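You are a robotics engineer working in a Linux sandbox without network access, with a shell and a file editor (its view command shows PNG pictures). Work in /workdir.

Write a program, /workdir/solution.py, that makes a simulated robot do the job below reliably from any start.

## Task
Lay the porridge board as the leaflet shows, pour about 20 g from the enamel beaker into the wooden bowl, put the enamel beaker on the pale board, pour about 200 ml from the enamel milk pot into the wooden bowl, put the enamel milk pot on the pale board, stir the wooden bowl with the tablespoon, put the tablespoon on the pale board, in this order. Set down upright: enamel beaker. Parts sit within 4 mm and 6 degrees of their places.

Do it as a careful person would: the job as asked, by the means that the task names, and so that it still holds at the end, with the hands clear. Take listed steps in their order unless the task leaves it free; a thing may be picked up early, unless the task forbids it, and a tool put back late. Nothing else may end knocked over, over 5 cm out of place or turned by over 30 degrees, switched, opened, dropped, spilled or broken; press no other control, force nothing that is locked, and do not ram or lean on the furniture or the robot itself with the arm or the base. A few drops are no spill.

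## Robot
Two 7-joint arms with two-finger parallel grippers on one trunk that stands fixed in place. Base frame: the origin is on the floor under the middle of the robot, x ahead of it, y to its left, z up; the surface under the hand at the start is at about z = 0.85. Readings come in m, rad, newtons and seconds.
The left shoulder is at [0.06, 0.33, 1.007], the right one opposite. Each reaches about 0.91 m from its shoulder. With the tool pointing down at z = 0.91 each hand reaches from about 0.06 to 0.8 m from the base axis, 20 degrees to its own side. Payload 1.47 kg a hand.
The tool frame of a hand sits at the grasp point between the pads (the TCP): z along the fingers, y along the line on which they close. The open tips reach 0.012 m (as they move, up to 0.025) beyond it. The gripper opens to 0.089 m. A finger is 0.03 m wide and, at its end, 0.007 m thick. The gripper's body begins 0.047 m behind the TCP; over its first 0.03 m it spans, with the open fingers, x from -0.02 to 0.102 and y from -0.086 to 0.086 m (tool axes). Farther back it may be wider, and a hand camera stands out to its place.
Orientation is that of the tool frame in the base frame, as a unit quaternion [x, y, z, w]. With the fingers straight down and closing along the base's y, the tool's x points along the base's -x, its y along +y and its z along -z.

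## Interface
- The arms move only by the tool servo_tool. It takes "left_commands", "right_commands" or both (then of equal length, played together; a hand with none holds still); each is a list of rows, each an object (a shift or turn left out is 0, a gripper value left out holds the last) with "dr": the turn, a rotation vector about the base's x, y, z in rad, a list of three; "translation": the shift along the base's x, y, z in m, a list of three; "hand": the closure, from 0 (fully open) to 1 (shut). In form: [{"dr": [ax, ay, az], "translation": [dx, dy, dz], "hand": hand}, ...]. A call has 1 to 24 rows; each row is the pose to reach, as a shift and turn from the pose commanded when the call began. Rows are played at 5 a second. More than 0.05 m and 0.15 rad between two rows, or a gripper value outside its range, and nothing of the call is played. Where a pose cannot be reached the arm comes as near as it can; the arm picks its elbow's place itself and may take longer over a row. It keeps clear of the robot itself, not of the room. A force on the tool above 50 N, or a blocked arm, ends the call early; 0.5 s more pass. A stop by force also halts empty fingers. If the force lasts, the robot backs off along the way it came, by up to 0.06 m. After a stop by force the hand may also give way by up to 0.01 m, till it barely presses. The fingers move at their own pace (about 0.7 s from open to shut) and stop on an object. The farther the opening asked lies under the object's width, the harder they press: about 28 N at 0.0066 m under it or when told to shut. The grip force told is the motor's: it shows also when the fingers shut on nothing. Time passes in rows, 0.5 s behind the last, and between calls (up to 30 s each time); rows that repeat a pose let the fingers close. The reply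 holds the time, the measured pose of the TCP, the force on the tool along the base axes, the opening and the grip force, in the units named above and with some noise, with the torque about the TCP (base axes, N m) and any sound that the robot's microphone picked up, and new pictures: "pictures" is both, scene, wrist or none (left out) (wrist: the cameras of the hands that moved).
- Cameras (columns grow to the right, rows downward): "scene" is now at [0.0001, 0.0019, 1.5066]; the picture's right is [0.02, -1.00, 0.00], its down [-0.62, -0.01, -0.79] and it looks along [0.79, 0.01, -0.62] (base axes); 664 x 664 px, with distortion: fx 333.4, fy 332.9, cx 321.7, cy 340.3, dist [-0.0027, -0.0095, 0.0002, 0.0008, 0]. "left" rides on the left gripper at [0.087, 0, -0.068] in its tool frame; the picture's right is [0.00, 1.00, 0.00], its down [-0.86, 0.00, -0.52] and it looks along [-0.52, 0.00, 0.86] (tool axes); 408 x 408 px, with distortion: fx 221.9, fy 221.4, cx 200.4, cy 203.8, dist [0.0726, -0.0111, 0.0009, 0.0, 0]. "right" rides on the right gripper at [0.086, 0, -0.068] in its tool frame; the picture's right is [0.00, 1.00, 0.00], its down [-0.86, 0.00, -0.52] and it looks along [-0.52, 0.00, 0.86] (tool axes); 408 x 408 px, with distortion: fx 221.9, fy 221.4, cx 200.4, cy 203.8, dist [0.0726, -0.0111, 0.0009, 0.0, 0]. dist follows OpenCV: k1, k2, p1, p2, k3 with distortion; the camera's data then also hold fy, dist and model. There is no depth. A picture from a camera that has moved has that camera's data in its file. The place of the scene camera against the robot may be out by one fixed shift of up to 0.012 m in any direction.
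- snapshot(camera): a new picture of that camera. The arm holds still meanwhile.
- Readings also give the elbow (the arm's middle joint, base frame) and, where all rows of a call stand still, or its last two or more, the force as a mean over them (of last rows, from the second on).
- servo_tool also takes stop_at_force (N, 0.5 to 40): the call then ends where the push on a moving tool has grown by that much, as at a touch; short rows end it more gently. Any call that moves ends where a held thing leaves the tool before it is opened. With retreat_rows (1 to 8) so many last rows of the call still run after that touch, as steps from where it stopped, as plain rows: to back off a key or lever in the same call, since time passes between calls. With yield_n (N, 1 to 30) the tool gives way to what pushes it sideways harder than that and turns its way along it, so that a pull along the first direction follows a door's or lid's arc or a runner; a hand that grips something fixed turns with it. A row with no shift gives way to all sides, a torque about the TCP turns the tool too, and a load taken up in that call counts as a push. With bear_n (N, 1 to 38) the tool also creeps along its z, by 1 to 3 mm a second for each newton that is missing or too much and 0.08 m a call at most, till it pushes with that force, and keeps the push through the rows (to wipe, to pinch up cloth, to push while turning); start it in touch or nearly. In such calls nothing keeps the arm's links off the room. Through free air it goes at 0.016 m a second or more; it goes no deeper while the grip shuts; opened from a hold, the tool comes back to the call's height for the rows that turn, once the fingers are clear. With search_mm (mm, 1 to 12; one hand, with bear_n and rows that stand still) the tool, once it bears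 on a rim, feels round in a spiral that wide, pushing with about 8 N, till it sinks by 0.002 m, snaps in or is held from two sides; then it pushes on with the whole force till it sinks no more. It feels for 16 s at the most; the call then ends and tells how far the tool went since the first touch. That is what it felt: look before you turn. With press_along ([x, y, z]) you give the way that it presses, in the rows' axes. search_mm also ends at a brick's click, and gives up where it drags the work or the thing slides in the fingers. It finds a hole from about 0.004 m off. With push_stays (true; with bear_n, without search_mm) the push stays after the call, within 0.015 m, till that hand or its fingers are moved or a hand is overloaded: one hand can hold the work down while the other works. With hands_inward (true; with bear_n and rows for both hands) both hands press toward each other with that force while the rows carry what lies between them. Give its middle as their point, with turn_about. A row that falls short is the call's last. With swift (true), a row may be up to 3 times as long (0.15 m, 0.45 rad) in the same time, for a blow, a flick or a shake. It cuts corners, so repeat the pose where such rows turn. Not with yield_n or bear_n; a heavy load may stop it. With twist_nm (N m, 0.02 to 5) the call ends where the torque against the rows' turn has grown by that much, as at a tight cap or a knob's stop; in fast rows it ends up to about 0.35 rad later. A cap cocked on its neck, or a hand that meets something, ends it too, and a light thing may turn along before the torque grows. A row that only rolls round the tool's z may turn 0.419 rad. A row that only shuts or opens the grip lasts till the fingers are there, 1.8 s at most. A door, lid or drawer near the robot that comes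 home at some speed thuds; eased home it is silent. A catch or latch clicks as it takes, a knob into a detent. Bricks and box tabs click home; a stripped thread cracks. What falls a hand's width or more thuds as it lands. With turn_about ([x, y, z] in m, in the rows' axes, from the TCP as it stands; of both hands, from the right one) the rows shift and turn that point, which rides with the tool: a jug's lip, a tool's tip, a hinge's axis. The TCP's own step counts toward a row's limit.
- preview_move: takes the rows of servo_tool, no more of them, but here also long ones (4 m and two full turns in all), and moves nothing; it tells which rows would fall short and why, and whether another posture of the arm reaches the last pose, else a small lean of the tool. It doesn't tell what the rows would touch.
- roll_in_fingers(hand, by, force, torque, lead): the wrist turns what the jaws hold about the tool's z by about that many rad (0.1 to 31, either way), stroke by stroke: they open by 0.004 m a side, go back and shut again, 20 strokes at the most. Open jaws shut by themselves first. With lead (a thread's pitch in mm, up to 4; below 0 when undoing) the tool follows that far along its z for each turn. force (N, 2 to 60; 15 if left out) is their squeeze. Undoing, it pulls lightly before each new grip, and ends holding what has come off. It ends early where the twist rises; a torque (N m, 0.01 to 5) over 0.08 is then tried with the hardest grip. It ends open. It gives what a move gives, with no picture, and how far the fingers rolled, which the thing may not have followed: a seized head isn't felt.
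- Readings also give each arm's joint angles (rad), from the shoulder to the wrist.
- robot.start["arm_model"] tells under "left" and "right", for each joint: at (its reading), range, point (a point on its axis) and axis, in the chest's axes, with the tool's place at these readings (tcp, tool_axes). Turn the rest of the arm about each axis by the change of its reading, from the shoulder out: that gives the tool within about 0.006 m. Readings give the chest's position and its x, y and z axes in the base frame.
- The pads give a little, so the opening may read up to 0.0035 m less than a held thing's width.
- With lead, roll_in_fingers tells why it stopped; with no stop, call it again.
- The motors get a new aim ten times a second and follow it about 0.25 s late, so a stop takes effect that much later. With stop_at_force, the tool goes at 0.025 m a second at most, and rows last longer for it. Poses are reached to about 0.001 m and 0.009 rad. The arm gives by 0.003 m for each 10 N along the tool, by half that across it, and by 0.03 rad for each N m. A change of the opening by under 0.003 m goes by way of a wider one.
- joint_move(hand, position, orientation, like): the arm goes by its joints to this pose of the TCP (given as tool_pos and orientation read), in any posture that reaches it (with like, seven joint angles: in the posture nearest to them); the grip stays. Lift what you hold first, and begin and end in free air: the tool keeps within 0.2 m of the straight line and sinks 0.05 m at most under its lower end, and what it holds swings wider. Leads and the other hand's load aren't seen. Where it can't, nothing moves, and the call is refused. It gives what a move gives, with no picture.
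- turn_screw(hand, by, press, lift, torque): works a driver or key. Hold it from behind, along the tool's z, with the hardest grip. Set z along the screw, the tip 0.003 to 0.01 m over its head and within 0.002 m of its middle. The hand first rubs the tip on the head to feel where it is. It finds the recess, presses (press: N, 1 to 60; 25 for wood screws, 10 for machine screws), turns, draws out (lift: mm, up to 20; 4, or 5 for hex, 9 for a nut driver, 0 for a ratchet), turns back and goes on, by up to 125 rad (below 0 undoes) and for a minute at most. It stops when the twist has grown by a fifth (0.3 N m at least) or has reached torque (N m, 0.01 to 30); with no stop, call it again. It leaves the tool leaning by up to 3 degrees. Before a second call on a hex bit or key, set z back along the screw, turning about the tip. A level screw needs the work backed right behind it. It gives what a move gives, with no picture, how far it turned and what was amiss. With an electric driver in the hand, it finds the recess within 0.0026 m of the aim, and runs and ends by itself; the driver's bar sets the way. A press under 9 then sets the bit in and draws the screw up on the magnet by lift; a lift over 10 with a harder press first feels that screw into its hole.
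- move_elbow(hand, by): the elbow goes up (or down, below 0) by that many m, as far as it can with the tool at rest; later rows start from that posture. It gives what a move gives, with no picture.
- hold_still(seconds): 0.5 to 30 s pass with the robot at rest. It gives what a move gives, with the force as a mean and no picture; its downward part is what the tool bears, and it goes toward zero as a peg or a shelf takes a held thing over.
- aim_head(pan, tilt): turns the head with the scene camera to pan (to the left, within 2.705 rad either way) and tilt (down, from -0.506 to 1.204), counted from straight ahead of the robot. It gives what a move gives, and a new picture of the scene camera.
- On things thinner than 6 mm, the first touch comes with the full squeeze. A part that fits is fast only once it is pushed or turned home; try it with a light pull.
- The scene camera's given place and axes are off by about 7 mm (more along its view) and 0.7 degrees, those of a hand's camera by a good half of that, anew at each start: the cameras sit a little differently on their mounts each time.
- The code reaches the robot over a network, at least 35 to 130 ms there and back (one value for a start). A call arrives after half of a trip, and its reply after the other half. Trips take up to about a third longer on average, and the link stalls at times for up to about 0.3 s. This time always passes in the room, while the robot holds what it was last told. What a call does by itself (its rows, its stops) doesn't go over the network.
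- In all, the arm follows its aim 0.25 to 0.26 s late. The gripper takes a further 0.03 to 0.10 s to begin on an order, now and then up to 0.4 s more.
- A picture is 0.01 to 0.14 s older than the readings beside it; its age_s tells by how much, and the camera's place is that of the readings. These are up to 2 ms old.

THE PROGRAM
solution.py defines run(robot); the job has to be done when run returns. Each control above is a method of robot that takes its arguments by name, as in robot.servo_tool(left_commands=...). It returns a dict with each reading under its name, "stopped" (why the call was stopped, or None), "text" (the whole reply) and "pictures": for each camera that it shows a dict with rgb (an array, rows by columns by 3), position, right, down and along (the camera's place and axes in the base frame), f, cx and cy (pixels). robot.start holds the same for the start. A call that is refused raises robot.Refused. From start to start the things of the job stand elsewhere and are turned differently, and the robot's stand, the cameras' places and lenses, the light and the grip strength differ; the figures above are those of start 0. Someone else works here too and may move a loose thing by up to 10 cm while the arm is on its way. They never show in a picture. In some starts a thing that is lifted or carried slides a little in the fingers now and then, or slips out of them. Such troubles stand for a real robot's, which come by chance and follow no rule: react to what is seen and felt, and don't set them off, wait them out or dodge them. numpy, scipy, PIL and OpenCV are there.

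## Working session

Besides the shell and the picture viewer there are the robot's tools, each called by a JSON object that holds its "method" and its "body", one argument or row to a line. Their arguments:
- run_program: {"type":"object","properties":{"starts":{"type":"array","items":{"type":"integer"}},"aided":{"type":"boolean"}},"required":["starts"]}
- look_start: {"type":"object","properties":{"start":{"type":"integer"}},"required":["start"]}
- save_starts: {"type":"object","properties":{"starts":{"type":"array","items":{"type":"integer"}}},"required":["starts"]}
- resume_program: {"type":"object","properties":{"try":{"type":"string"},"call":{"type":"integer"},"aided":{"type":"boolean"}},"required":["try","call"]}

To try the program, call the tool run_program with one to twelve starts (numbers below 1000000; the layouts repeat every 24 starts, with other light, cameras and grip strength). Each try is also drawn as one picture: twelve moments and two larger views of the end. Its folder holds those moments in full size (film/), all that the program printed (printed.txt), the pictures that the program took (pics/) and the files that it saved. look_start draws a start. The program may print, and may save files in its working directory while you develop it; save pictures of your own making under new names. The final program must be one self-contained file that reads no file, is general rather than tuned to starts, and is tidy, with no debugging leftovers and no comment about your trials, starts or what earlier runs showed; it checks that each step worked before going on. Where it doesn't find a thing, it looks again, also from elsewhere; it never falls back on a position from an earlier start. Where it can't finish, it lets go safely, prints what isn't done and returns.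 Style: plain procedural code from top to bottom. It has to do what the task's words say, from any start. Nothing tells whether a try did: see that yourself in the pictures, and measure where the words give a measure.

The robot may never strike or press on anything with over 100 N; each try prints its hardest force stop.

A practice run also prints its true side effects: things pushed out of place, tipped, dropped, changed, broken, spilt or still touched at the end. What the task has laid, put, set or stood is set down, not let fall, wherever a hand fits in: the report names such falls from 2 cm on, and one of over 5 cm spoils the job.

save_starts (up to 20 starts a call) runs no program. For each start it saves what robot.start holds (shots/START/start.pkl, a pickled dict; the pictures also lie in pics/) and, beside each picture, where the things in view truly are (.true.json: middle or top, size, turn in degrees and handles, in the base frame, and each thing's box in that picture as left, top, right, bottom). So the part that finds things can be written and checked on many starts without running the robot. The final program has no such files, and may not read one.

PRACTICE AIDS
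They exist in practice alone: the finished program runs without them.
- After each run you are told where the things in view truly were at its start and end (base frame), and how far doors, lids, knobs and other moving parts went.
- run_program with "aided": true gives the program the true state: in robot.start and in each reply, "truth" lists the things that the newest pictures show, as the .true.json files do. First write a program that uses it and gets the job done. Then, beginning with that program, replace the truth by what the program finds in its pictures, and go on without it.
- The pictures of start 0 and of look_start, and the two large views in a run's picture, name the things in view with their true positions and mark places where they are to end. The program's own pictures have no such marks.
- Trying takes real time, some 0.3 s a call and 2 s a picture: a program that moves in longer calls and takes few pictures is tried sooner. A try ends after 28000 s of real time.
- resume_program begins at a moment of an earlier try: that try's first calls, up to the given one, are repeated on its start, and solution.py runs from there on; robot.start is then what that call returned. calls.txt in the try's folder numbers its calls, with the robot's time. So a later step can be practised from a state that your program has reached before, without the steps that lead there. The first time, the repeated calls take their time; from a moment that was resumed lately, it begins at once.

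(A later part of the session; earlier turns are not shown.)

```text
[557 2563|4783] chose left None cost 1.93 room 0.102 arm 0.221 margin 0.37 jerk 0.11 reach 0.270 own 0.16 of 36
[560 2566|4791]    picture 190 scene 560 keep_track
[560 2566|4791]    there? pale board scene 0.75 0.62
[560 2566|4791]    there? enamel beaker scene 0.54 0.92
[560 2566|4792] chose left None cost 0.12 room 0.115 arm 0.297 margin 0.61 jerk 0.09 reach 0.305 own 0.20 of 39
[562 2570|4797]    picture 191 left 562 look
wall 4797.424049854279 cpu 161.099038182

start 6: the program ran to its end; ended at 1948 s after 516 calls; force stops 0; side effects: flake beaker tipped; picture: runs/017_start6/film.png
truly, at the start (base frame, m): porridge board middle [0.47, 0.067, 0.858], turned -90.0 degrees; wooden bowl middle [0.505, 0.307, 0.882], turned -96.0 degrees; raspberry jar middle [0.664, 0.276, 0.887], turned -71.0 degrees; hazelnut jar middle [0.785, 0.269, 0.887], turned 26.0 degrees; enamel beaker middle [0.662, 0.006, 0.893], turned -108.0 degrees; pale board top [0.729, 0.24, 0.861], turned -92.0 degrees; enamel milk pot middle [0.532, -0.175, 0.9], turned 89.0 degrees; tablespoon middle [0.502, -0.301, 0.859], turned -9.0 degrees
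truly, at the end (base frame, m): porridge board middle [0.473, 0.067, 0.858], turned -91.0 degrees; wooden bowl middle [0.474, 0.104, 0.889], turned -97.0 degrees; raspberry jar middle [0.513, -0.025, 0.883], turned -56.0 degrees; hazelnut jar middle [0.43, -0.025, 0.883], turned 24.0 degrees; enamel beaker middle [0.748, 0.218, 0.887], turned -19.0 degrees; pale board top [0.729, 0.24, 0.861], turned -92.0 degrees; enamel milk pot middle [0.532, -0.175, 0.9], turned 89.0 degrees; tablespoon middle [0.502, -0.301, 0.859], turned -9.0 degrees; pale board middle [0.729, 0.24, 0.855], turned -92.0 degrees
truly, parts that move: left hot plate heat dial turns from 210 (shut) to 0 (open) degrees: 210 at the start, 210 to 210 on the way, 210 at the end
3]    picture 145 left 432 look
[432 1929|4103]    rated enamel beaker 0.3 [0.7408 0.227  0.9032] 57 0
[432 1929|4104]    rated enamel beaker 0.43 [ 0.4639 -0.0875  0.8922] 0 0
[432 1929|4104]    rated enamel beaker 0.4 [0.3847 0.1206 0.9082] 0 0
[432 1929|4104]    rated enamel beaker 0.37 [ 0.2009 -0.0325  0.8922] 0 0
[432 1929|4105] chose left None cost 2.25 room 0.161 arm 0.173 margin 0.26 jerk 0.03 reach 0.242 own 0.25 of 36
[434 1932|4110] chose right None cost 0.10 room 0.164 arm 0.257 margin 0.51 jerk 0.08 reach 0.274 own 0.20 of 34
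[436 1935|4114]    picture 146 right 436 look
[436 1935|4114]    rated enamel beaker 0.3 [0.7315 0.2159 0.9032] 57 0
[436 1935|4115]    rated enamel beaker 0.42 [ 0.2003 -0.2932  0.8923] 0 0
[436 1935|4115]    rated enamel beaker 0.43 [ 0.4613 -0.0085  0.9082] 0 0
[436 1935|4115]    rated enamel beaker 0.44 [ 0.1981 -0.2296  0.8923] 0 0
[436 1935|4116] chose right None cost 0.12 room 0.108 arm 0.267 margin 0.52 jerk 0.11 reach 0.400 own 0.22 of 42
[438 1939|4121]    picture 147 right 438 look
[438 1939|4121]    rated enamel beaker 0.3 [0.7315 0.2159 0.9032] 57 0
[438 1939|4121]    rated enamel beaker 0.45 [ 0.5581 -0.2497  0.8922] 0 0
[438 1939|4121]    rated enamel beaker 0.36 [ 0.8032 -0.4949  0.8923] 0 0
[438 1939|4121]    rated enamel beaker 0.39 [ 0.8028 -0.4385  0.8922] 0 0
[438 1939|4123] chose right None cost 0.09 room 0.116 arm 0.272 margin 0.47 jerk 0.10 reach 0.270 own 0.19 of 38
[440 1941|4126]    picture 148 right 440 look
[440 1941|4126]    rated enamel beaker 0.3 [0.7315 0.2159 0.9032] 57 0
[440 1941|4127]    rated enamel beaker 0.41 [ 0.502  -0.2452  0.8923] 0 0
[440 1941|4127]    rated enamel beaker 0.43 [ 0.6331 -0.4213  0.8922] 0 0
[440 1941|4127]    rated enamel beaker 0.41 [ 0.6418 -0.244   0.8923] 0 0
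Stopped: the enamel beaker is nowhere to be seen.
[440 1941|4127] recover the enamel beaker is nowhere to be seen
[440 1941|4128] chose right None cost 1.81 room 0.167 arm 0.271 margin 0.47 jerk 0.04 reach 0.293 own 0.18 of 36
Not done: put the enamel beaker on the pale board.
Not done: pour 200 ml from the enamel milk pot.
Not done: put the enamel milk pot on the pale board.
Not done: stir the wooden bowl.
Not done: put the tablespoon on the pale board.
Not done: check that everything is still in its place.
[442 1945|4134] chose left None cost 0.12 room 0.115 arm 0.291 margin 0.57 jerk 0.09 reach 0.294 own 0.20 of 38
[444 1948|4138]    picture 149 left 444 look
wall 4137.714943408966 cpu 180.29381428

start 7: the program ran to its end; ended at 1262 s after 420 calls; force stops 0; side effects: flake beaker tipped; flake beaker was dropped, not set down; picture: runs/017_start7/film.png
truly, at the start (base frame, m): porridge board middle [0.464, 0.02, 0.858], turned -168.0 degrees; wooden bowl middle [0.549, 0.245, 0.882], turned -93.0 degrees; raspberry jar middle [0.687, 0.035, 0.876], turned -136.0 degrees; hazelnut jar middle [0.724, 0.347, 0.887], turned 117.0 degrees; enamel beaker middle [0.699, -0.183, 0.893], turned -10.0 degrees; pale board top [0.738, 0.238, 0.861], turned -91.0 degrees; enamel milk pot middle [0.475, -0.178, 0.9], turned -180.0 degrees; tablespoon middle [0.428, -0.328, 0.859], turned 28.0 degrees
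truly, at the end (base frame, m): porridge board middle [0.465, 0.018, 0.858], turned -169.0 degrees; wooden bowl middle [0.505, 0.026, 0.889], turned -115.0 degrees; raspberry jar middle [0.382, -0.041, 0.883], turned -99.0 degrees; hazelnut jar middle [0.368, 0.043, 0.883], turned 143.0 degrees; enamel beaker middle [0.505, 0.021, 0.89], turned 96.0 degrees; enamel milk pot middle [0.475, -0.178, 0.9], turned -180.0 degrees; tablespoon middle [0.428, -0.328, 0.859], turned 28.0 degrees; pale board middle [0.738, 0.238, 0.855], turned -91.0 degrees
truly, parts that move: left hot plate heat dial turns from 210 (shut) to 0 (open) degrees: 210 at the start, 210 to 210 on the way, 210 at the end
9 0.375  0.8922] 0 0
[325 1234|2418]    rated enamel beaker 0.37 [0.6278 0.1661 0.8922] 0 0
[325 1234|2418]    rated enamel beaker 0.36 [0.629  0.2397 0.8922] 0 0
[325 1234|2419] chose left None cost 1.81 room 0.195 arm 0.275 margin 0.47 jerk 0.04 reach 0.294 own 0.21 of 36
[327 1237|2422] chose right None cost 1.75 room 0.141 arm 0.319 margin 0.93 jerk 0.09 reach 0.418 own 0.20 of 37
[329 1240|2425]    picture 114 right 329 look
[329 1240|2425]    rated enamel beaker 0.3 [ 0.4702 -0.0045  0.9083] 174 0
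[329 1240|2426]    rated enamel beaker 0.45 [ 0.5029 -0.2441  0.8922] 0 0
[329 1240|2426]    rated enamel beaker 0.43 [ 0.257  -0.4099  0.8922] 0 0
[329 1240|2426]    rated enamel beaker 0.39 [ 0.5941 -0.164   0.8922] 0 0
[330 1243|2429] chose left None cost 0.11 room 0.145 arm 0.301 margin 0.86 jerk 0.08 reach 0.400 own 0.20 of 42
[332 1246|2432]    picture 115 left 332 look
[332 1246|2433]    rated enamel beaker 0.3 [ 0.4664 -0.0047  0.9083] 174 0
[332 1246|2433]    rated enamel beaker 0.41 [0.8437 0.3882 0.8922] 0 0
[332 1246|2433]    rated enamel beaker 0.41 [0.5163 0.1798 0.8923] 0 0
[332 1246|2433]    rated enamel beaker 0.41 [0.8427 0.2749 0.8922] 0 0
[332 1246|2434] chose left None cost 1.87 room 0.145 arm 0.301 margin 0.64 jerk 0.12 reach 0.402 own 0.23 of 36
[334 1251|2437] chose right None cost 0.11 room 0.131 arm 0.262 margin 0.86 jerk 0.08 reach 0.400 own 0.20 of 42
[336 1254|2441]    picture 116 right 336 look
[336 1254|2441]    rated enamel beaker 0.3 [ 0.4664 -0.0047  0.9083] 174 0
[336 1254|2441]    rated enamel beaker 0.41 [ 0.5264 -0.2312  0.8923] 0 0
[336 1254|2441]    rated enamel beaker 0.37 [ 0.8221 -0.463   0.8923] 0 0
[336 1254|2441]    rated enamel beaker 0.35 [ 0.8017 -0.3851  0.8923] 0 0
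Stopped: the enamel beaker is nowhere to be seen.
[336 1254|2441] recover the enamel beaker is nowhere to be seen
[336 1254|2442] chose right None cost 1.87 room 0.130 arm 0.264 margin 0.64 jerk 0.13 reach 0.403 own 0.23 of 36
Not done: pour 20 g from the enamel beaker.
Not done: put the enamel beaker on the pale board.
Not done: pour 200 ml from the enamel milk pot.
Not done: put the enamel milk pot on the pale board.
Not done: stir the wooden bowl.
Not done: put the tablespoon on the pale board.
Not done: check that everything is still in its place.
[338 1258|2447] chose left None cost 0.13 room 0.104 arm 0.280 margin 0.70 jerk 0.09 reach 0.341 own 0.20 of 40
[340 1261|2451]    picture 117 left 340 look
wall 2451.3301701545715 cpu 88.931606233

start 8: the program ran to its end; ended at 2313 s after 720 calls; force stops 0; side effects: spilled 21 ml or g; something was spilt; picture: runs/017_start8/film.png
truly, at the start (base frame, m): porridge board middle [0.519, 0.044, 0.858], turned -89.0 degrees; wooden bowl middle [0.487, 0.306, 0.882], turned 12.0 degrees; raspberry jar middle [0.789, 0.197, 0.887], turned 61.0 degrees; hazelnut jar middle [0.601, 0.327, 0.874], turned 95.0 degrees; enamel beaker middle [0.674, -0.121, 0.893], turned -168.0 degrees; pale board top [0.72, 0.235, 0.861], turned -90.0 degrees; enamel milk pot middle [0.523, -0.207, 0.9], turned 100.0 degrees; tablespoon middle [0.506, -0.358, 0.859], turned 16.0 degrees
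truly, at the end (base frame, m): porridge board middle [0.521, 0.043, 0.858], turned -90.0 degrees; wooden bowl middle [0.521, 0.082, 0.889], turned 11.0 degrees; raspberry jar middle [0.563, -0.048, 0.883], turned 151.0 degrees; hazelnut jar middle [0.48, -0.048, 0.883], turned 27.0 degrees; enamel beaker middle [0.771, 0.244, 0.904], turned -136.0 degrees; pale board top [0.72, 0.235, 0.861], turned -90.0 degrees; enamel milk pot middle [0.708, 0.143, 0.911], turned 141.0 degrees; tablespoon middle [0.706, 0.305, 0.87], turned 60.0 degrees; pale board middle [0.72, 0.235, 0.855], turned -90.0 degrees
truly, parts that move: left hot plate heat dial turns from 210 (shut) to 0 (open) degrees: 210 at the start, 210 to 210 on the way, 210 at the end; kitchen scale tare button slides from 0 (shut) to 2 (open) mm: -0 at the start, -0 to -0 on the way, -0 at the end
13 arm 0.129 margin 1.20 jerk 0.09 reach 0.591 own 0.45 of 6
[579 2287|4546]    picture 201 left 579 check_hold
[579 2287|4546] hold tablespoon best -1.5 0.0000 0.54 still 0.54
[579 2287|4546]    width 0.0169 | err mm [-0.6 -0.2  0.3] yaw 60/60 tilt 0.3/1
[580 2287|4549]    picture 202 scene 580 keep_track
[580 2287|4550]    there? pale board scene 0.72 0.55
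[583 2293|4559]    stopped: servo_tool stopped in row 8 (left hand): the force on the tool changed by as much as was asked; the commanded pose now lies on the row's line, as far along as the tool got
[583 2293|4559] move ended left stopped in row 8 (left hand): the force on the tool changed by as much as was asked; the commanded pose now lies on the row's line, as far along as the tool got 0.020904784141435213 [-0.248  0.593  0.56   1.567 -0.637  1.063  1.59 ] 
[583 2293|4559] lowered tablespoon -0.0017 [0.0004 0.0002] True
[585 2296|4564] chose left None cost 0.21 room 0.039 arm 0.224 margin 1.01 jerk 0.18 reach 0.417 own 0.34 of 36
[587 2298|4570]    picture 203 left 587 look
[587 2298|4570]    rated tablespoon 0.81 [0.6981 0.2905 0.869 ] 57 0
[587 2298|4570] in place? tablespoon True [0.0555 0.0215 0.011 ] | err mm [ -7.9 -14.5   0.5] yaw 57/60 tilt 0.0/0 | err mm [ 0.  -1.2  0. ] yaw -90/-90 tilt 0.0/0
[587 2298|4571] chose left None cost 0.10 room 0.077 arm 0.236 margin 0.68 jerk 0.12 reach 0.324 own 0.24 of 41
[589 2301|4574]    picture 204 left 589 look
[589 2301|4574]    rated wooden bowl 0.94 [0.5209 0.0827 0.8885] 0 0
[589 2301|4575] chose left None cost 0.15 room 0.083 arm 0.256 margin 0.63 jerk 0.13 reach 0.320 own 0.24 of 36
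[591 2303|4579]    picture 205 left 591 look
[591 2303|4579] chose left None cost 0.76 room 0.078 arm 0.253 margin 0.53 jerk 0.19 reach 0.343 own 0.14 of 32
[593 2306|4585]    picture 206 left 593 look
[593 2306|4585]    rated wooden bowl 0.89 [0.5208 0.0827 0.8885] 0 0
[593 2306|4585] located wooden bowl | err mm [-0.2  0.7 -0.5] yaw -0/11 tilt 0.0/0
[593 2306|4585] in place? wooden bowl True [-0.0407 -0.0003  0.007 ] | err mm [-0.2  0.7 -0.5] yaw -0/11 tilt 0.0/0 | err mm [ 0.2 -0.9  0. ] yaw -90/-90 tilt 0.0/0
[593 2306|4586] chose left None cost 1.82 room 0.115 arm 0.289 margin 0.80 jerk 0.02 reach 0.384 own 0.14 of 36
[596 2309|4593]    picture 207 scene 596 keep_track
[596 2309|4595] chose left None cost 0.12 room 0.115 arm 0.300 margin 0.68 jerk 0.09 reach 0.330 own 0.20 of 41
[598 2313|4601]    picture 208 left 598 look
wall 4601.417072296143 cpu 167.711651986

start 9: the program ran to its end; ended at 1215 s after 408 calls; force stops 0; side effects: flake beaker tipped; picture: runs/017_start9/film.png
truly, at the start (base frame, m): porridge board middle [0.481, 0.034, 0.858], turned -98.0 degrees; wooden bowl middle [0.487, 0.294, 0.882], turned -86.0 degrees; raspberry jar middle [0.796, 0.118, 0.887], turned -174.0 degrees; hazelnut jar middle [0.716, 0.123, 0.887], turned 85.0 degrees; enamel beaker middle [0.655, -0.09, 0.893], turned 88.0 degrees; pale board top [0.727, 0.238, 0.861], turned -88.0 degrees; enamel milk pot middle [0.614, -0.229, 0.9], turned -140.0 degrees; tablespoon middle [0.576, -0.371, 0.859], turned 9.0 degrees
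truly, at the end (base frame, m): porridge board middle [0.481, 0.034, 0.858], turned -98.0 degrees; wooden bowl middle [0.488, 0.073, 0.889], turned -94.0 degrees; raspberry jar middle [0.509, -0.064, 0.883], turned -122.0 degrees; hazelnut jar middle [0.426, -0.051, 0.883], turned 106.0 degrees; enamel beaker middle [0.494, 0.047, 0.91], turned -151.0 degrees; enamel milk pot middle [0.614, -0.229, 0.9], turned -140.0 degrees; tablespoon middle [0.576, -0.371, 0.859], turned 9.0 degrees; pale board middle [0.727, 0.238, 0.855], turned -88.0 degrees
truly, parts that move: left hot plate heat dial turns from 210 (shut) to 0 (open) degrees: 210 at the start, 210 to 210 on the way, 210 at the end
k
[327 1195|2525]    rated enamel beaker 0.3 [0.4437 0.0365 0.9083] 153 0
[327 1195|2525]    rated enamel beaker 0.39 [0.629  0.1692 0.8922] 0 0
[327 1195|2525]    rated enamel beaker 0.38 [0.4342 0.1408 0.9082] 0 0
[327 1195|2525]    rated enamel beaker 0.39 [0.6319 0.4035 0.8922] 0 0
[327 1195|2526] chose left None cost 0.09 room 0.145 arm 0.293 margin 0.50 jerk 0.10 reach 0.400 own 0.21 of 42
[329 1198|2530]    picture 113 left 329 look
[329 1198|2530]    rated enamel beaker 0.3 [0.4437 0.0365 0.9083] 153 0
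[329 1198|2530]    rated enamel beaker 0.4 [0.8359 0.4024 0.8923] 0 0
[329 1198|2530]    rated enamel beaker 0.38 [0.8383 0.1494 0.8922] 0 0
[329 1198|2530]    rated enamel beaker 0.3 [0.5738 0.1716 0.8923] 0 0
[329 1198|2531] chose left None cost 1.87 room 0.145 arm 0.298 margin 0.64 jerk 0.13 reach 0.398 own 0.21 of 36
[331 1203|2536] chose right None cost 0.08 room 0.209 arm 0.276 margin 0.47 jerk 0.07 reach 0.270 own 0.20 of 37
[333 1205|2538]    picture 114 right 333 look
[333 1205|2538]    rated enamel beaker 0.3 [0.4437 0.0365 0.9083] 153 0
[333 1205|2538]    rated enamel beaker 0.42 [ 0.6285 -0.4099  0.8922] 0 0
[333 1205|2538]    rated enamel beaker 0.41 [ 0.6409 -0.3068  0.8923] 0 0
[333 1205|2538]    rated enamel beaker 0.4 [ 0.5778 -0.2645  0.8922] 0 0
[333 1205|2539] chose right None cost 2.09 room 0.112 arm 0.289 margin 0.50 jerk 0.10 reach 0.400 own 0.21 of 41
[335 1208|2542]    picture 115 right 335 look
[335 1208|2543]    rated enamel beaker 0.3 [0.4437 0.0365 0.9083] 153 0
[335 1208|2543]    rated enamel beaker 0.35 [ 0.5367 -0.1488  0.8923] 0 0
[335 1208|2543]    rated enamel beaker 0.36 [ 0.6295 -0.2618  0.8923] 0 0
[335 1208|2543]    rated enamel beaker 0.37 [ 0.5576 -0.2064  0.8922] 0 0
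Stopped: the enamel beaker is nowhere to be seen.
[335 1208|2543] recover the enamel beaker is nowhere to be seen
[335 1208|2544] chose right None cost 1.87 room 0.112 arm 0.290 margin 0.64 jerk 0.13 reach 0.398 own 0.21 of 36
Not done: pour 20 g from the enamel beaker.
Not done: put the enamel beaker on the pale board.
Not done: pour 200 ml from the enamel milk pot.
Not done: put the enamel milk pot on the pale board.
Not done: stir the wooden bowl.
Not done: put the tablespoon on the pale board.
Not done: check that everything is still in its place.
[337 1212|2548] chose left None cost 0.12 room 0.101 arm 0.296 margin 0.63 jerk 0.09 reach 0.312 own 0.20 of 40
[339 1215|2551]    picture 116 left 339 look
wall 2551.4827852249146 cpu 78.076869942

start 11: the program ran to its end; ended at 1191 s after 386 calls; force stops 0; side effects: flake beaker tipped; picture: runs/017_start11/film.png
truly, at the start (base frame, m): porridge board middle [0.53, 0.05, 0.858], turned -90.0 degrees; wooden bowl middle [0.523, 0.293, 0.882], turned -82.0 degrees; raspberry jar middle [0.759, 0.267, 0.887], turned 33.0 degrees; hazelnut jar middle [0.675, 0.247, 0.887], turned -1.0 degrees; enamel beaker middle [0.661, -0.163, 0.893], turned -21.0 degrees; pale board top [0.72, 0.235, 0.861], turned -90.0 degrees; enamel milk pot middle [0.51, -0.203, 0.9], turned 173.0 degrees; tablespoon middle [0.476, -0.337, 0.859], turned 170.0 degrees
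truly, at the end (base frame, m): porridge board middle [0.53, 0.05, 0.858], turned -90.0 degrees; wooden bowl middle [0.53, 0.09, 0.889], turned -81.0 degrees; raspberry jar middle [0.572, -0.042, 0.883], turned 32.0 degrees; hazelnut jar middle [0.489, -0.042, 0.883], turned -28.0 degrees; enamel beaker middle [0.521, 0.076, 0.906], turned -22.0 degrees; pale board top [0.72, 0.235, 0.861], turned -90.0 degrees; enamel milk pot middle [0.51, -0.203, 0.9], turned 173.0 degrees; tablespoon middle [0.476, -0.337, 0.859], turned 170.0 degrees; pale board middle [0.72, 0.235, 0.855], turned -90.0 degrees
truly, parts that move: left hot plate heat dial turns from 210 (shut) to 0 (open) degrees: 210 at the start, 210 to 210 on the way, 210 at the end
69|2456]    rated enamel beaker 0.3 [0.5141 0.0958 0.9082] -15 0
[303 1169|2457]    rated enamel beaker 0.4 [0.8323 0.3982 0.8922] 0 0
[303 1169|2457]    rated enamel beaker 0.39 [0.8514 0.3184 0.8923] 0 0
[303 1169|2457]    rated enamel beaker 0.38 [0.8339 0.143  0.8923] 0 0
[303 1169|2457] chose left None cost 1.87 room 0.145 arm 0.296 margin 0.64 jerk 0.13 reach 0.401 own 0.22 of 36
[305 1172|2461] chose right None cost 0.14 room 0.108 arm 0.242 margin 0.87 jerk 0.10 reach 0.432 own 0.20 of 42
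[307 1176|2466]    picture 108 right 307 look
[307 1176|2466]    rated enamel beaker 0.3 [0.5134 0.0945 0.9082] -15 0
[307 1176|2467]    rated enamel beaker 0.43 [ 0.5784 -0.0584  0.9083] 0 0
[307 1176|2467]    rated enamel beaker 0.37 [0.518  0.0194 0.9082] 0 0
[307 1176|2467]    rated enamel beaker 0.37 [ 0.4974 -0.0229  0.9082] 0 0
[307 1176|2468] chose right None cost 2.12 room 0.107 arm 0.243 margin 0.47 jerk 0.10 reach 0.269 own 0.22 of 38
[309 1180|2472]    picture 109 right 309 look
[309 1180|2472]    rated enamel beaker 0.3 [0.5122 0.0939 0.9083] -15 0
[309 1180|2472]    rated enamel beaker 0.43 [ 0.4934 -0.2537  0.8922] 0 0
[309 1180|2472]    rated enamel beaker 0.42 [ 0.6324 -0.4104  0.8922] 0 0
[309 1180|2472]    rated enamel beaker 0.39 [ 0.6355 -0.2356  0.8922] 0 0
[309 1180|2473] chose right None cost 0.09 room 0.112 arm 0.265 margin 0.50 jerk 0.10 reach 0.400 own 0.22 of 41
[311 1184|2477]    picture 110 right 311 look
[311 1184|2477]    rated enamel beaker 0.3 [0.5122 0.0939 0.9083] -15 0
[311 1184|2477]    rated enamel beaker 0.45 [ 0.5509 -0.2568  0.8922] 0 0
[311 1184|2477]    rated enamel beaker 0.38 [ 0.5652 -0.1704  0.8922] 0 0
[311 1184|2477]    rated enamel beaker 0.35 [ 0.8025 -0.4381  0.8922] 0 0
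Stopped: the enamel beaker is nowhere to be seen.
[311 1184|2477] recover the enamel beaker is nowhere to be seen
[311 1184|2478] chose right None cost 1.87 room 0.115 arm 0.267 margin 0.64 jerk 0.13 reach 0.400 own 0.21 of 36
Not done: pour 20 g from the enamel beaker.
Not done: put the enamel beaker on the pale board.
Not done: pour 200 ml from the enamel milk pot.
Not done: put the enamel milk pot on the pale board.
Not done: stir the wooden bowl.
Not done: put the tablespoon on the pale board.
Not done: check that everything is still in its place.
[313 1188|2483] chose left None cost 0.12 room 0.103 arm 0.300 margin 0.68 jerk 0.09 reach 0.333 own 0.21 of 41
[315 1191|2487]    picture 111 left 315 look
wall 2486.789631843567 cpu 82.157806914

start 12: the program ran to its end; ended at 1149 s after 368 calls; force stops 0; side effects: flake beaker tipped; picture: runs/017_start12/film.png
truly, at the start (base frame, m): porridge board middle [0.505, 0.071, 0.858], turned -88.0 degrees; wooden bowl middle [0.53, 0.321, 0.882], turned 93.0 degrees; raspberry jar middle [0.728, 0.31, 0.887], turned -106.0 degrees; hazelnut jar middle [0.775, 0.134, 0.887], turned -32.0 degrees; enamel beaker middle [0.657, -0.1, 0.893], turned 102.0 degrees; pale board top [0.721, 0.243, 0.861], turned -88.0 degrees; enamel milk pot middle [0.453, -0.178, 0.9], turned -153.0 degrees; tablespoon middle [0.515, -0.341, 0.859], turned -17.0 degrees
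truly, at the end (base frame, m): porridge board middle [0.505, 0.071, 0.858], turned -88.0 degrees; wooden bowl middle [0.506, 0.111, 0.889], turned 97.0 degrees; raspberry jar middle [0.552, -0.02, 0.883], turned -103.0 degrees; hazelnut jar middle [0.466, -0.023, 0.883], turned -15.0 degrees; enamel beaker middle [0.52, 0.125, 0.909], turned -141.0 degrees; pale board top [0.721, 0.243, 0.861], turned -88.0 degrees; enamel milk pot middle [0.453, -0.178, 0.9], turned -153.0 degrees; tablespoon middle [0.515, -0.341, 0.859], turned -17.0 degrees; pale board middle [0.721, 0.243, 0.855], turned -88.0 degrees
truly, parts that move: left hot plate heat dial turns from 210 (shut) to 0 (open) degrees: 210 at the start, 210 to 210 on the way, 210 at the end
 -0.1454  0.8922] 0 0
[286 1127|2140]    rated enamel beaker 0.37 [ 0.7508 -0.3003  0.8922] 0 0
[286 1127|2140]    rated enamel beaker 0.37 [ 0.4798 -0.0132  0.9082] 0 0
[286 1127|2141] chose right None cost 1.88 room 0.117 arm 0.238 margin 0.76 jerk 0.10 reach 0.434 own 0.24 of 36
[288 1130|2145] chose left None cost 0.11 room 0.146 arm 0.297 margin 0.86 jerk 0.08 reach 0.400 own 0.21 of 42
[290 1133|2149]    picture 100 left 290 look
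[290 1133|2149]    rated enamel beaker 0.3 [0.4614 0.0662 0.9083] -179 0
[290 1133|2149]    rated enamel beaker 0.4 [0.8367 0.402  0.8923] 0 0
[290 1133|2149]    rated enamel beaker 0.4 [0.8391 0.3212 0.8923] 0 0
[290 1133|2149]    rated enamel beaker 0.39 [0.5835 0.1229 0.9082] 0 0
[290 1133|2150] chose left None cost 1.87 room 0.146 arm 0.299 margin 0.64 jerk 0.12 reach 0.399 own 0.22 of 36
[292 1138|2154] chose right None cost 2.08 room 0.134 arm 0.276 margin 0.47 jerk 0.08 reach 0.269 own 0.20 of 37
[294 1139|2157]    picture 101 right 294 look
[294 1139|2157]    rated enamel beaker 0.3 [0.4614 0.0662 0.9083] -179 0
[294 1139|2157]    rated enamel beaker 0.42 [ 0.633  -0.4123  0.8923] 0 0
[294 1139|2157]    rated enamel beaker 0.41 [ 0.4517 -0.2283  0.8922] 0 0
[294 1139|2157]    rated enamel beaker 0.38 [ 0.645  -0.2423  0.8923] 0 0
[294 1139|2158] chose right None cost 0.09 room 0.126 arm 0.257 margin 0.50 jerk 0.10 reach 0.400 own 0.21 of 41
[296 1142|2162]    picture 102 right 296 look
[296 1142|2162]    rated enamel beaker 0.3 [0.4614 0.0662 0.9083] -179 0
[296 1142|2162]    rated enamel beaker 0.41 [ 0.5054 -0.2284  0.8923] 0 0
[296 1142|2162]    rated enamel beaker 0.27 [ 0.736  -0.1719  0.8923] 0 0
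[296 1142|2162]    rated enamel beaker 0.37 [ 0.8081 -0.3817  0.8923] 0 0
Stopped: the enamel beaker is nowhere to be seen.
[296 1142|2162] recover the enamel beaker is nowhere to be seen
[296 1142|2163] chose right None cost 1.87 room 0.138 arm 0.258 margin 0.65 jerk 0.13 reach 0.401 own 0.21 of 36
Not done: pour 20 g from the enamel beaker.
Not done: put the enamel beaker on the pale board.
Not done: pour 200 ml from the enamel milk pot.
Not done: put the enamel milk pot on the pale board.
Not done: stir the wooden bowl.
Not done: put the tablespoon on the pale board.
Not done: check that everything is still in its place.
[298 1146|2167] chose left None cost 0.12 room 0.100 arm 0.298 margin 0.62 jerk 0.09 reach 0.311 own 0.20 of 40
[300 1149|2171]    picture 103 left 300 look
wall 2171.4113137722015 cpu 74.428881106

start 13: the program ran to its end; ended at 2535 s after 693 calls; force stops 0; side effects: spilled 19 ml or g; something was spilt; picture: runs/017_start13/film.png
truly, at the start (base frame, m): porridge board middle [0.467, 0.079, 0.858], turned 14.0 degrees; wooden bowl middle [0.491, 0.315, 0.882], turned -81.0 degrees; raspberry jar middle [0.791, 0.162, 0.887], turned 88.0 degrees; hazelnut jar middle [0.697, 0.058, 0.881], turned 30.0 degrees; enamel beaker middle [0.653, -0.139, 0.893], turned 39.0 degrees; pale board top [0.727, 0.243, 0.861], turned -88.0 degrees; enamel milk pot middle [0.503, -0.171, 0.9], turned 96.0 degrees; tablespoon middle [0.577, -0.3, 0.859], turned -179.0 degrees
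truly, at the end (base frame, m): porridge board middle [0.466, 0.08, 0.858], turned 13.0 degrees; wooden bowl middle [0.429, 0.071, 0.889], turned -99.0 degrees; raspberry jar middle [0.547, 0.143, 0.883], turned -1.0 degrees; hazelnut jar middle [0.566, 0.059, 0.883], turned 121.0 degrees; enamel beaker middle [0.771, 0.219, 0.904], turned 43.0 degrees; pale board top [0.727, 0.243, 0.861], turned -88.0 degrees; enamel milk pot middle [0.715, 0.16, 0.911], turned 90.0 degrees; tablespoon middle [0.692, 0.302, 0.87], turned -103.0 degrees; pale board middle [0.727, 0.243, 0.855], turned -88.0 degrees
truly, parts that move: left hot plate heat dial turns from 210 (shut) to 0 (open) degrees: 210 at the start, 210 to 210 on the way, 210 at the end; kitchen scale tare button slides from 0 (shut) to 2 (open) mm: -0 at the start, -0 to -0 on the way, -0 at the end
oard scene 0.70 0.54
[567 2504|5074]    there? raspberry jar scene 0.75 0.67
[567 2504|5074]    there? hazelnut jar scene 0.72 0.62
[570 2511|5086]    stopped: servo_tool stopped in row 9 (left hand): the force on the tool changed by as much as was asked; the commanded pose now lies on the row's line, as far along as the tool got
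[570 2511|5086] move ended left stopped in row 9 (left hand): the force on the tool changed by as much as was asked; the commanded pose now lies on the row's line, as far along as the tool got 0.022691718909776868 [-0.433  0.813  0.515  1.18  -0.112  1.292 -1.81 ] 
[570 2511|5086] lowered tablespoon -0.0004 [ 0.0011 -0.0013] True
[572 2514|5092] chose left None cost 0.27 room 0.079 arm 0.200 margin 0.96 jerk 0.19 reach 0.406 own 0.33 of 38
[574 2517|5099]    picture 195 left 574 look
[574 2517|5100]    rated tablespoon 0.88 [0.6931 0.3019 0.869 ] -103 0
[574 2517|5100] in place? tablespoon True [0.0596 0.0329 0.011 ] | err mm [ 1.1 -0.1  0.5] yaw -103/-103 tilt 0.0/0 | err mm [ 0.7 -1.1  0. ] yaw 13/13 tilt 0.0/0
[574 2517|5101] chose left None cost 0.12 room 0.086 arm 0.238 margin 0.49 jerk 0.12 reach 0.271 own 0.25 of 38
[576 2520|5106]    picture 196 left 576 look
[576 2520|5106]    rated wooden bowl 0.96 [0.4288 0.0718 0.8885] -17 0
[576 2520|5107] chose left None cost 0.14 room 0.083 arm 0.269 margin 0.43 jerk 0.11 reach 0.270 own 0.26 of 34
[578 2523|5112]    picture 197 left 578 look
[578 2523|5113] chose left None cost 0.84 room 0.071 arm 0.180 margin 0.21 jerk 0.19 reach 0.245 own 0.14 of 31
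[580 2526|5119]    picture 198 left 580 look
[580 2526|5120]    rated wooden bowl 0.9 [0.4289 0.0716 0.8885] -17 0
[580 2526|5120] located wooden bowl | err mm [-0.1  0.6 -0.5] yaw -17/-99 tilt 0.0/0
[580 2526|5120] in place? wooden bowl True [-0.0383  0.0014  0.007 ] | err mm [-0.1  0.6 -0.5] yaw -17/-99 tilt 0.0/0 | err mm [ 0.4 -1.1 -0. ] yaw 13/13 tilt 0.0/0
[580 2526|5121] chose left None cost 1.87 room 0.101 arm 0.165 margin 0.40 jerk 0.10 reach 0.271 own 0.14 of 36
[583 2531|5132]    picture 199 scene 583 keep_track
[583 2531|5132]    there? porridge board scene 0.70 0.54
[583 2531|5132]    there? pale board scene 0.71 0.57
[583 2531|5132]    there? raspberry jar scene 0.75 0.67
[583 2531|5132]    there? hazelnut jar scene 0.72 0.62
[583 2531|5134] chose left None cost 0.12 room 0.115 arm 0.275 margin 0.53 jerk 0.09 reach 0.280 own 0.20 of 37
[585 2535|5140]    picture 200 left 585 look
wall 5140.384778022766 cpu 136.598065642

start 14: the program ran to its end; ended at 1062 s after 301 calls; force stops 0; side effects: flake beaker tipped; picture: runs/017_start14/film.png
truly, at the start (base frame, m): porridge board middle [0.524, 0.086, 0.858], turned -89.0 degrees; wooden bowl middle [0.497, 0.367, 0.882], turned -83.0 degrees; raspberry jar middle [0.679, 0.142, 0.887], turned -178.0 degrees; hazelnut jar middle [0.782, 0.209, 0.887], turned -116.0 degrees; enamel beaker middle [0.649, -0.214, 0.893], turned 133.0 degrees; pale board top [0.724, 0.292, 0.861], turned -88.0 degrees; enamel milk pot middle [0.509, -0.17, 0.9], turned 74.0 degrees; tablespoon middle [0.588, -0.325, 0.859], turned 6.0 degrees
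truly, at the end (base frame, m): porridge board middle [0.524, 0.086, 0.858], turned -89.0 degrees; wooden bowl middle [0.523, 0.127, 0.889], turned -84.0 degrees; raspberry jar middle [0.567, -0.005, 0.883], turned 152.0 degrees; hazelnut jar middle [0.484, -0.006, 0.883], turned -100.0 degrees; enamel beaker middle [0.52, 0.105, 0.91], turned 130.0 degrees; pale board top [0.724, 0.292, 0.861], turned -88.0 degrees; enamel milk pot middle [0.509, -0.17, 0.9], turned 74.0 degrees; tablespoon middle [0.588, -0.325, 0.859], turned 6.0 degrees; pale board middle [0.724, 0.292, 0.855], turned -88.0 degrees; trivet middle [0.605, -0.475, 0.859], turned -86.0 degrees
truly, parts that move: left hot plate heat dial turns from 210 (shut) to 0 (open) degrees: 210 at the start, 210 to 210 on the way, 210 at the end; right hot plate heat dial turns from 210 (shut) to 0 (open) degrees: 210 at the start, 210 to 210 on the way, 210 at the end
rm 0.258 margin 0.51 jerk 0.08 reach 0.274 own 0.21 of 34
[225 1047|1772]    picture 80 right 225 look
[225 1047|1772]    rated enamel beaker 0.3 [0.5092 0.1424 0.9083] -15 0
[225 1047|1772]    rated enamel beaker 0.41 [ 0.463  -0.1573  0.8923] 0 0
[225 1047|1772]    rated enamel beaker 0.4 [ 0.4531 -0.1789  0.8923] 0 0
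[225 1047|1772]    rated enamel beaker 0.33 [0.4328 0.0731 0.9082] 0 0
[225 1047|1773] chose right None cost 0.14 room 0.108 arm 0.241 margin 0.53 jerk 0.16 reach 0.432 own 0.23 of 42
[227 1050|1776]    picture 81 right 227 look
[227 1050|1777]    rated enamel beaker 0.3 [0.5116 0.1407 0.9082] -15 0
[227 1050|1777]    rated enamel beaker 0.42 [ 0.7599 -0.3133  0.8922] 0 0
[227 1050|1777]    rated enamel beaker 0.38 [0.6131 0.0696 0.9083] 0 0
[227 1050|1777]    rated enamel beaker 0.4 [ 0.5322 -0.1542  0.8922] 0 0
[227 1050|1778] chose right None cost 0.12 room 0.109 arm 0.247 margin 0.47 jerk 0.11 reach 0.270 own 0.19 of 38
[229 1053|1782]    picture 82 right 229 look
[229 1053|1782]    rated enamel beaker 0.3 [0.5092 0.1424 0.9083] -15 0
[229 1053|1782]    rated enamel beaker 0.46 [ 0.4732 -0.2436  0.8923] 0 0
[229 1053|1782]    rated enamel beaker 0.43 [ 0.6329 -0.3642  0.8923] 0 0
[229 1053|1782]    rated enamel beaker 0.41 [ 0.6273 -0.3232  0.8922] 0 0
[229 1053|1783] chose right None cost 0.10 room 0.117 arm 0.261 margin 0.50 jerk 0.12 reach 0.400 own 0.19 of 40
[231 1055|1786]    picture 83 right 231 look
[231 1055|1786]    rated enamel beaker 0.3 [0.5092 0.1424 0.9083] -15 0
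[231 1055|1786]    rated enamel beaker 0.42 [ 0.5311 -0.2405  0.8923] 0 0
[231 1055|1786]    rated enamel beaker 0.39 [ 0.7271 -0.1613  0.8923] 0 0
[231 1055|1786]    rated enamel beaker 0.39 [ 0.8025 -0.3953  0.8922] 0 0
Stopped: the enamel beaker is nowhere to be seen.
[231 1055|1786] recover the enamel beaker is nowhere to be seen
[231 1055|1787] chose right None cost 1.88 room 0.125 arm 0.261 margin 0.65 jerk 0.15 reach 0.404 own 0.19 of 36
Not done: pour 20 g from the enamel beaker.
Not done: put the enamel beaker on the pale board.
Not done: pour 200 ml from the enamel milk pot.
Not done: put the enamel milk pot on the pale board.
Not done: stir the wooden bowl.
Not done: put the tablespoon on the pale board.
Not done: check that everything is still in its place.
[233 1059|1791] chose left None cost 0.12 room 0.102 arm 0.300 margin 0.64 jerk 0.09 reach 0.316 own 0.20 of 40
[235 1062|1795]    picture 84 left 235 look
wall 1794.9471113681793 cpu 75.855480884

start 15: the program ran to its end; ended at 1542 s after 499 calls; force stops 0; side effects: flake beaker tipped; picture: runs/017_start15/film.png
truly, at the start (base frame, m): porridge board middle [0.466, 0.086, 0.858], turned -91.0 degrees; wooden bowl middle [0.512, 0.349, 0.882], turned -105.0 degrees; raspberry jar middle [0.774, 0.245, 0.887], turned -129.0 degrees; hazelnut jar middle [0.679, 0.168, 0.887], turned -74.0 degrees; enamel beaker middle [0.651, -0.156, 0.893], turned 21.0 degrees; pale board top [0.718, 0.295, 0.861], turned -91.0 degrees; enamel milk pot middle [0.495, -0.173, 0.9], turned -10.0 degrees; tablespoon middle [0.622, -0.286, 0.859], turned -2.0 degrees
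truly, at the end (base frame, m): porridge board middle [0.468, 0.082, 0.858], turned -93.0 degrees; wooden bowl middle [0.469, 0.121, 0.889], turned -107.0 degrees; raspberry jar middle [0.506, -0.012, 0.883], turned -177.0 degrees; hazelnut jar middle [0.421, -0.007, 0.883], turned 15.0 degrees; enamel beaker middle [0.299, 0.265, 0.876], turned -23.0 degrees; pale board top [0.718, 0.295, 0.861], turned -91.0 degrees; enamel milk pot middle [0.495, -0.173, 0.9], turned -10.0 degrees; tablespoon middle [0.622, -0.286, 0.859], turned -2.0 degrees; pale board middle [0.718, 0.295, 0.855], turned -91.0 degrees; trivet middle [0.605, -0.475, 0.859], turned -86.0 degrees
truly, parts that move: left hot plate heat dial turns from 210 (shut) to 0 (open) degrees: 210 at the start, 210 to 210 on the way, 210 at the end; right hot plate heat dial turns from 210 (shut) to 0 (open) degrees: 210 at the start, 210 to 210 on the way, 210 at the end
 picture 143 left 415 floor_pattern
[415 1471|3430]    lot at 133.8 seen 0.05 [105.7665  15.3148   0.9004] [0.5851 1.8877 0.1356]
[416 1502|3472]    weighed 96.8 [105.7899  13.5487   0.8027] [0.5849 1.6312 0.125 ]
[419 1508|3500]    picture 144 left 419 floor_pattern
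[419 1508|3501]    lot at 134.4 seen 0.12 [105.7899  13.6446   0.8027] [0.5849 1.6446 0.1253]
[422 1514|3527]    picture 145 left 422 floor_pattern
[422 1514|3528]    lot at 135.0 seen 0.16 [105.7899  13.7734   0.8027] [0.5849 1.6625 0.1256]
[422 1514|3528] flakes poured [105.7899  13.7734   0.8027] [0.5849 1.6625 0.1256]
Stopped: 14 g came out of the enamel beaker.
[423 1518|3544] recover 14 g came out of the enamel beaker
[424 1518|3546]    picture 146 left 424 check_hold
[424 1518|3547] hold enamel beaker best -6.0 0.0037 0.80 still 0.70
[424 1518|3547]    width 0.0541 | err mm [ 5.3 18.1 -9.4] yaw -15/-1 tilt 5.7/28
[425 1518|3551]    picture 147 scene 425 keep_track
[425 1518|3553] chose left enamel beaker cost 1.57 room 0.043 arm 0.116 margin 0.63 jerk 0.10 reach 0.440 own 0.58 of 14
[427 1522|3565]    picture 148 left 427 check_hold
[427 1522|3565] hold enamel beaker best -3.0 0.0000 0.80 still 0.77
[427 1522|3565]    width 0.0541 | err mm [  9.5  15.9 -11.8] yaw -30/-17 tilt 0.2/33
[428 1522|3569]    picture 149 scene 428 keep_track
[431 1529|3582]    stopped: servo_tool stopped in row 10 (left hand): the force on the tool changed by as much as was asked; the commanded pose now lies on the row's line, as far along as the tool got
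[431 1529|3582] move ended left stopped in row 10 (left hand): the force on the tool changed by as much as was asked; the commanded pose now lies on the row's line, as far along as the tool got 0.014992188300037155 [-1.848  1.37   1.613  2.522 -0.326  1.382 -1.627] 
[431 1529|3582] lowered enamel beaker -0.0073 [0.0015 0.0005] True
[433 1532|3592] chose left None cost 1.82 room 0.092 arm 0.175 margin 0.72 jerk 0.06 reach 0.411 own 0.59 of 24
Not done: pour 20 g from the enamel beaker.
Not done: put the enamel beaker on the pale board.
Not done: pour 200 ml from the enamel milk pot.
Not done: put the enamel milk pot on the pale board.
Not done: stir the wooden bowl.
Not done: put the tablespoon on the pale board.
Not done: check that everything is still in its place.
[435 1538|3601] chose left None cost 0.11 room 0.115 arm 0.244 margin 0.54 jerk 0.09 reach 0.285 own 0.20 of 37
[437 1542|3607]    picture 150 left 437 look
wall 3607.613555908203 cpu 85.246445735
```

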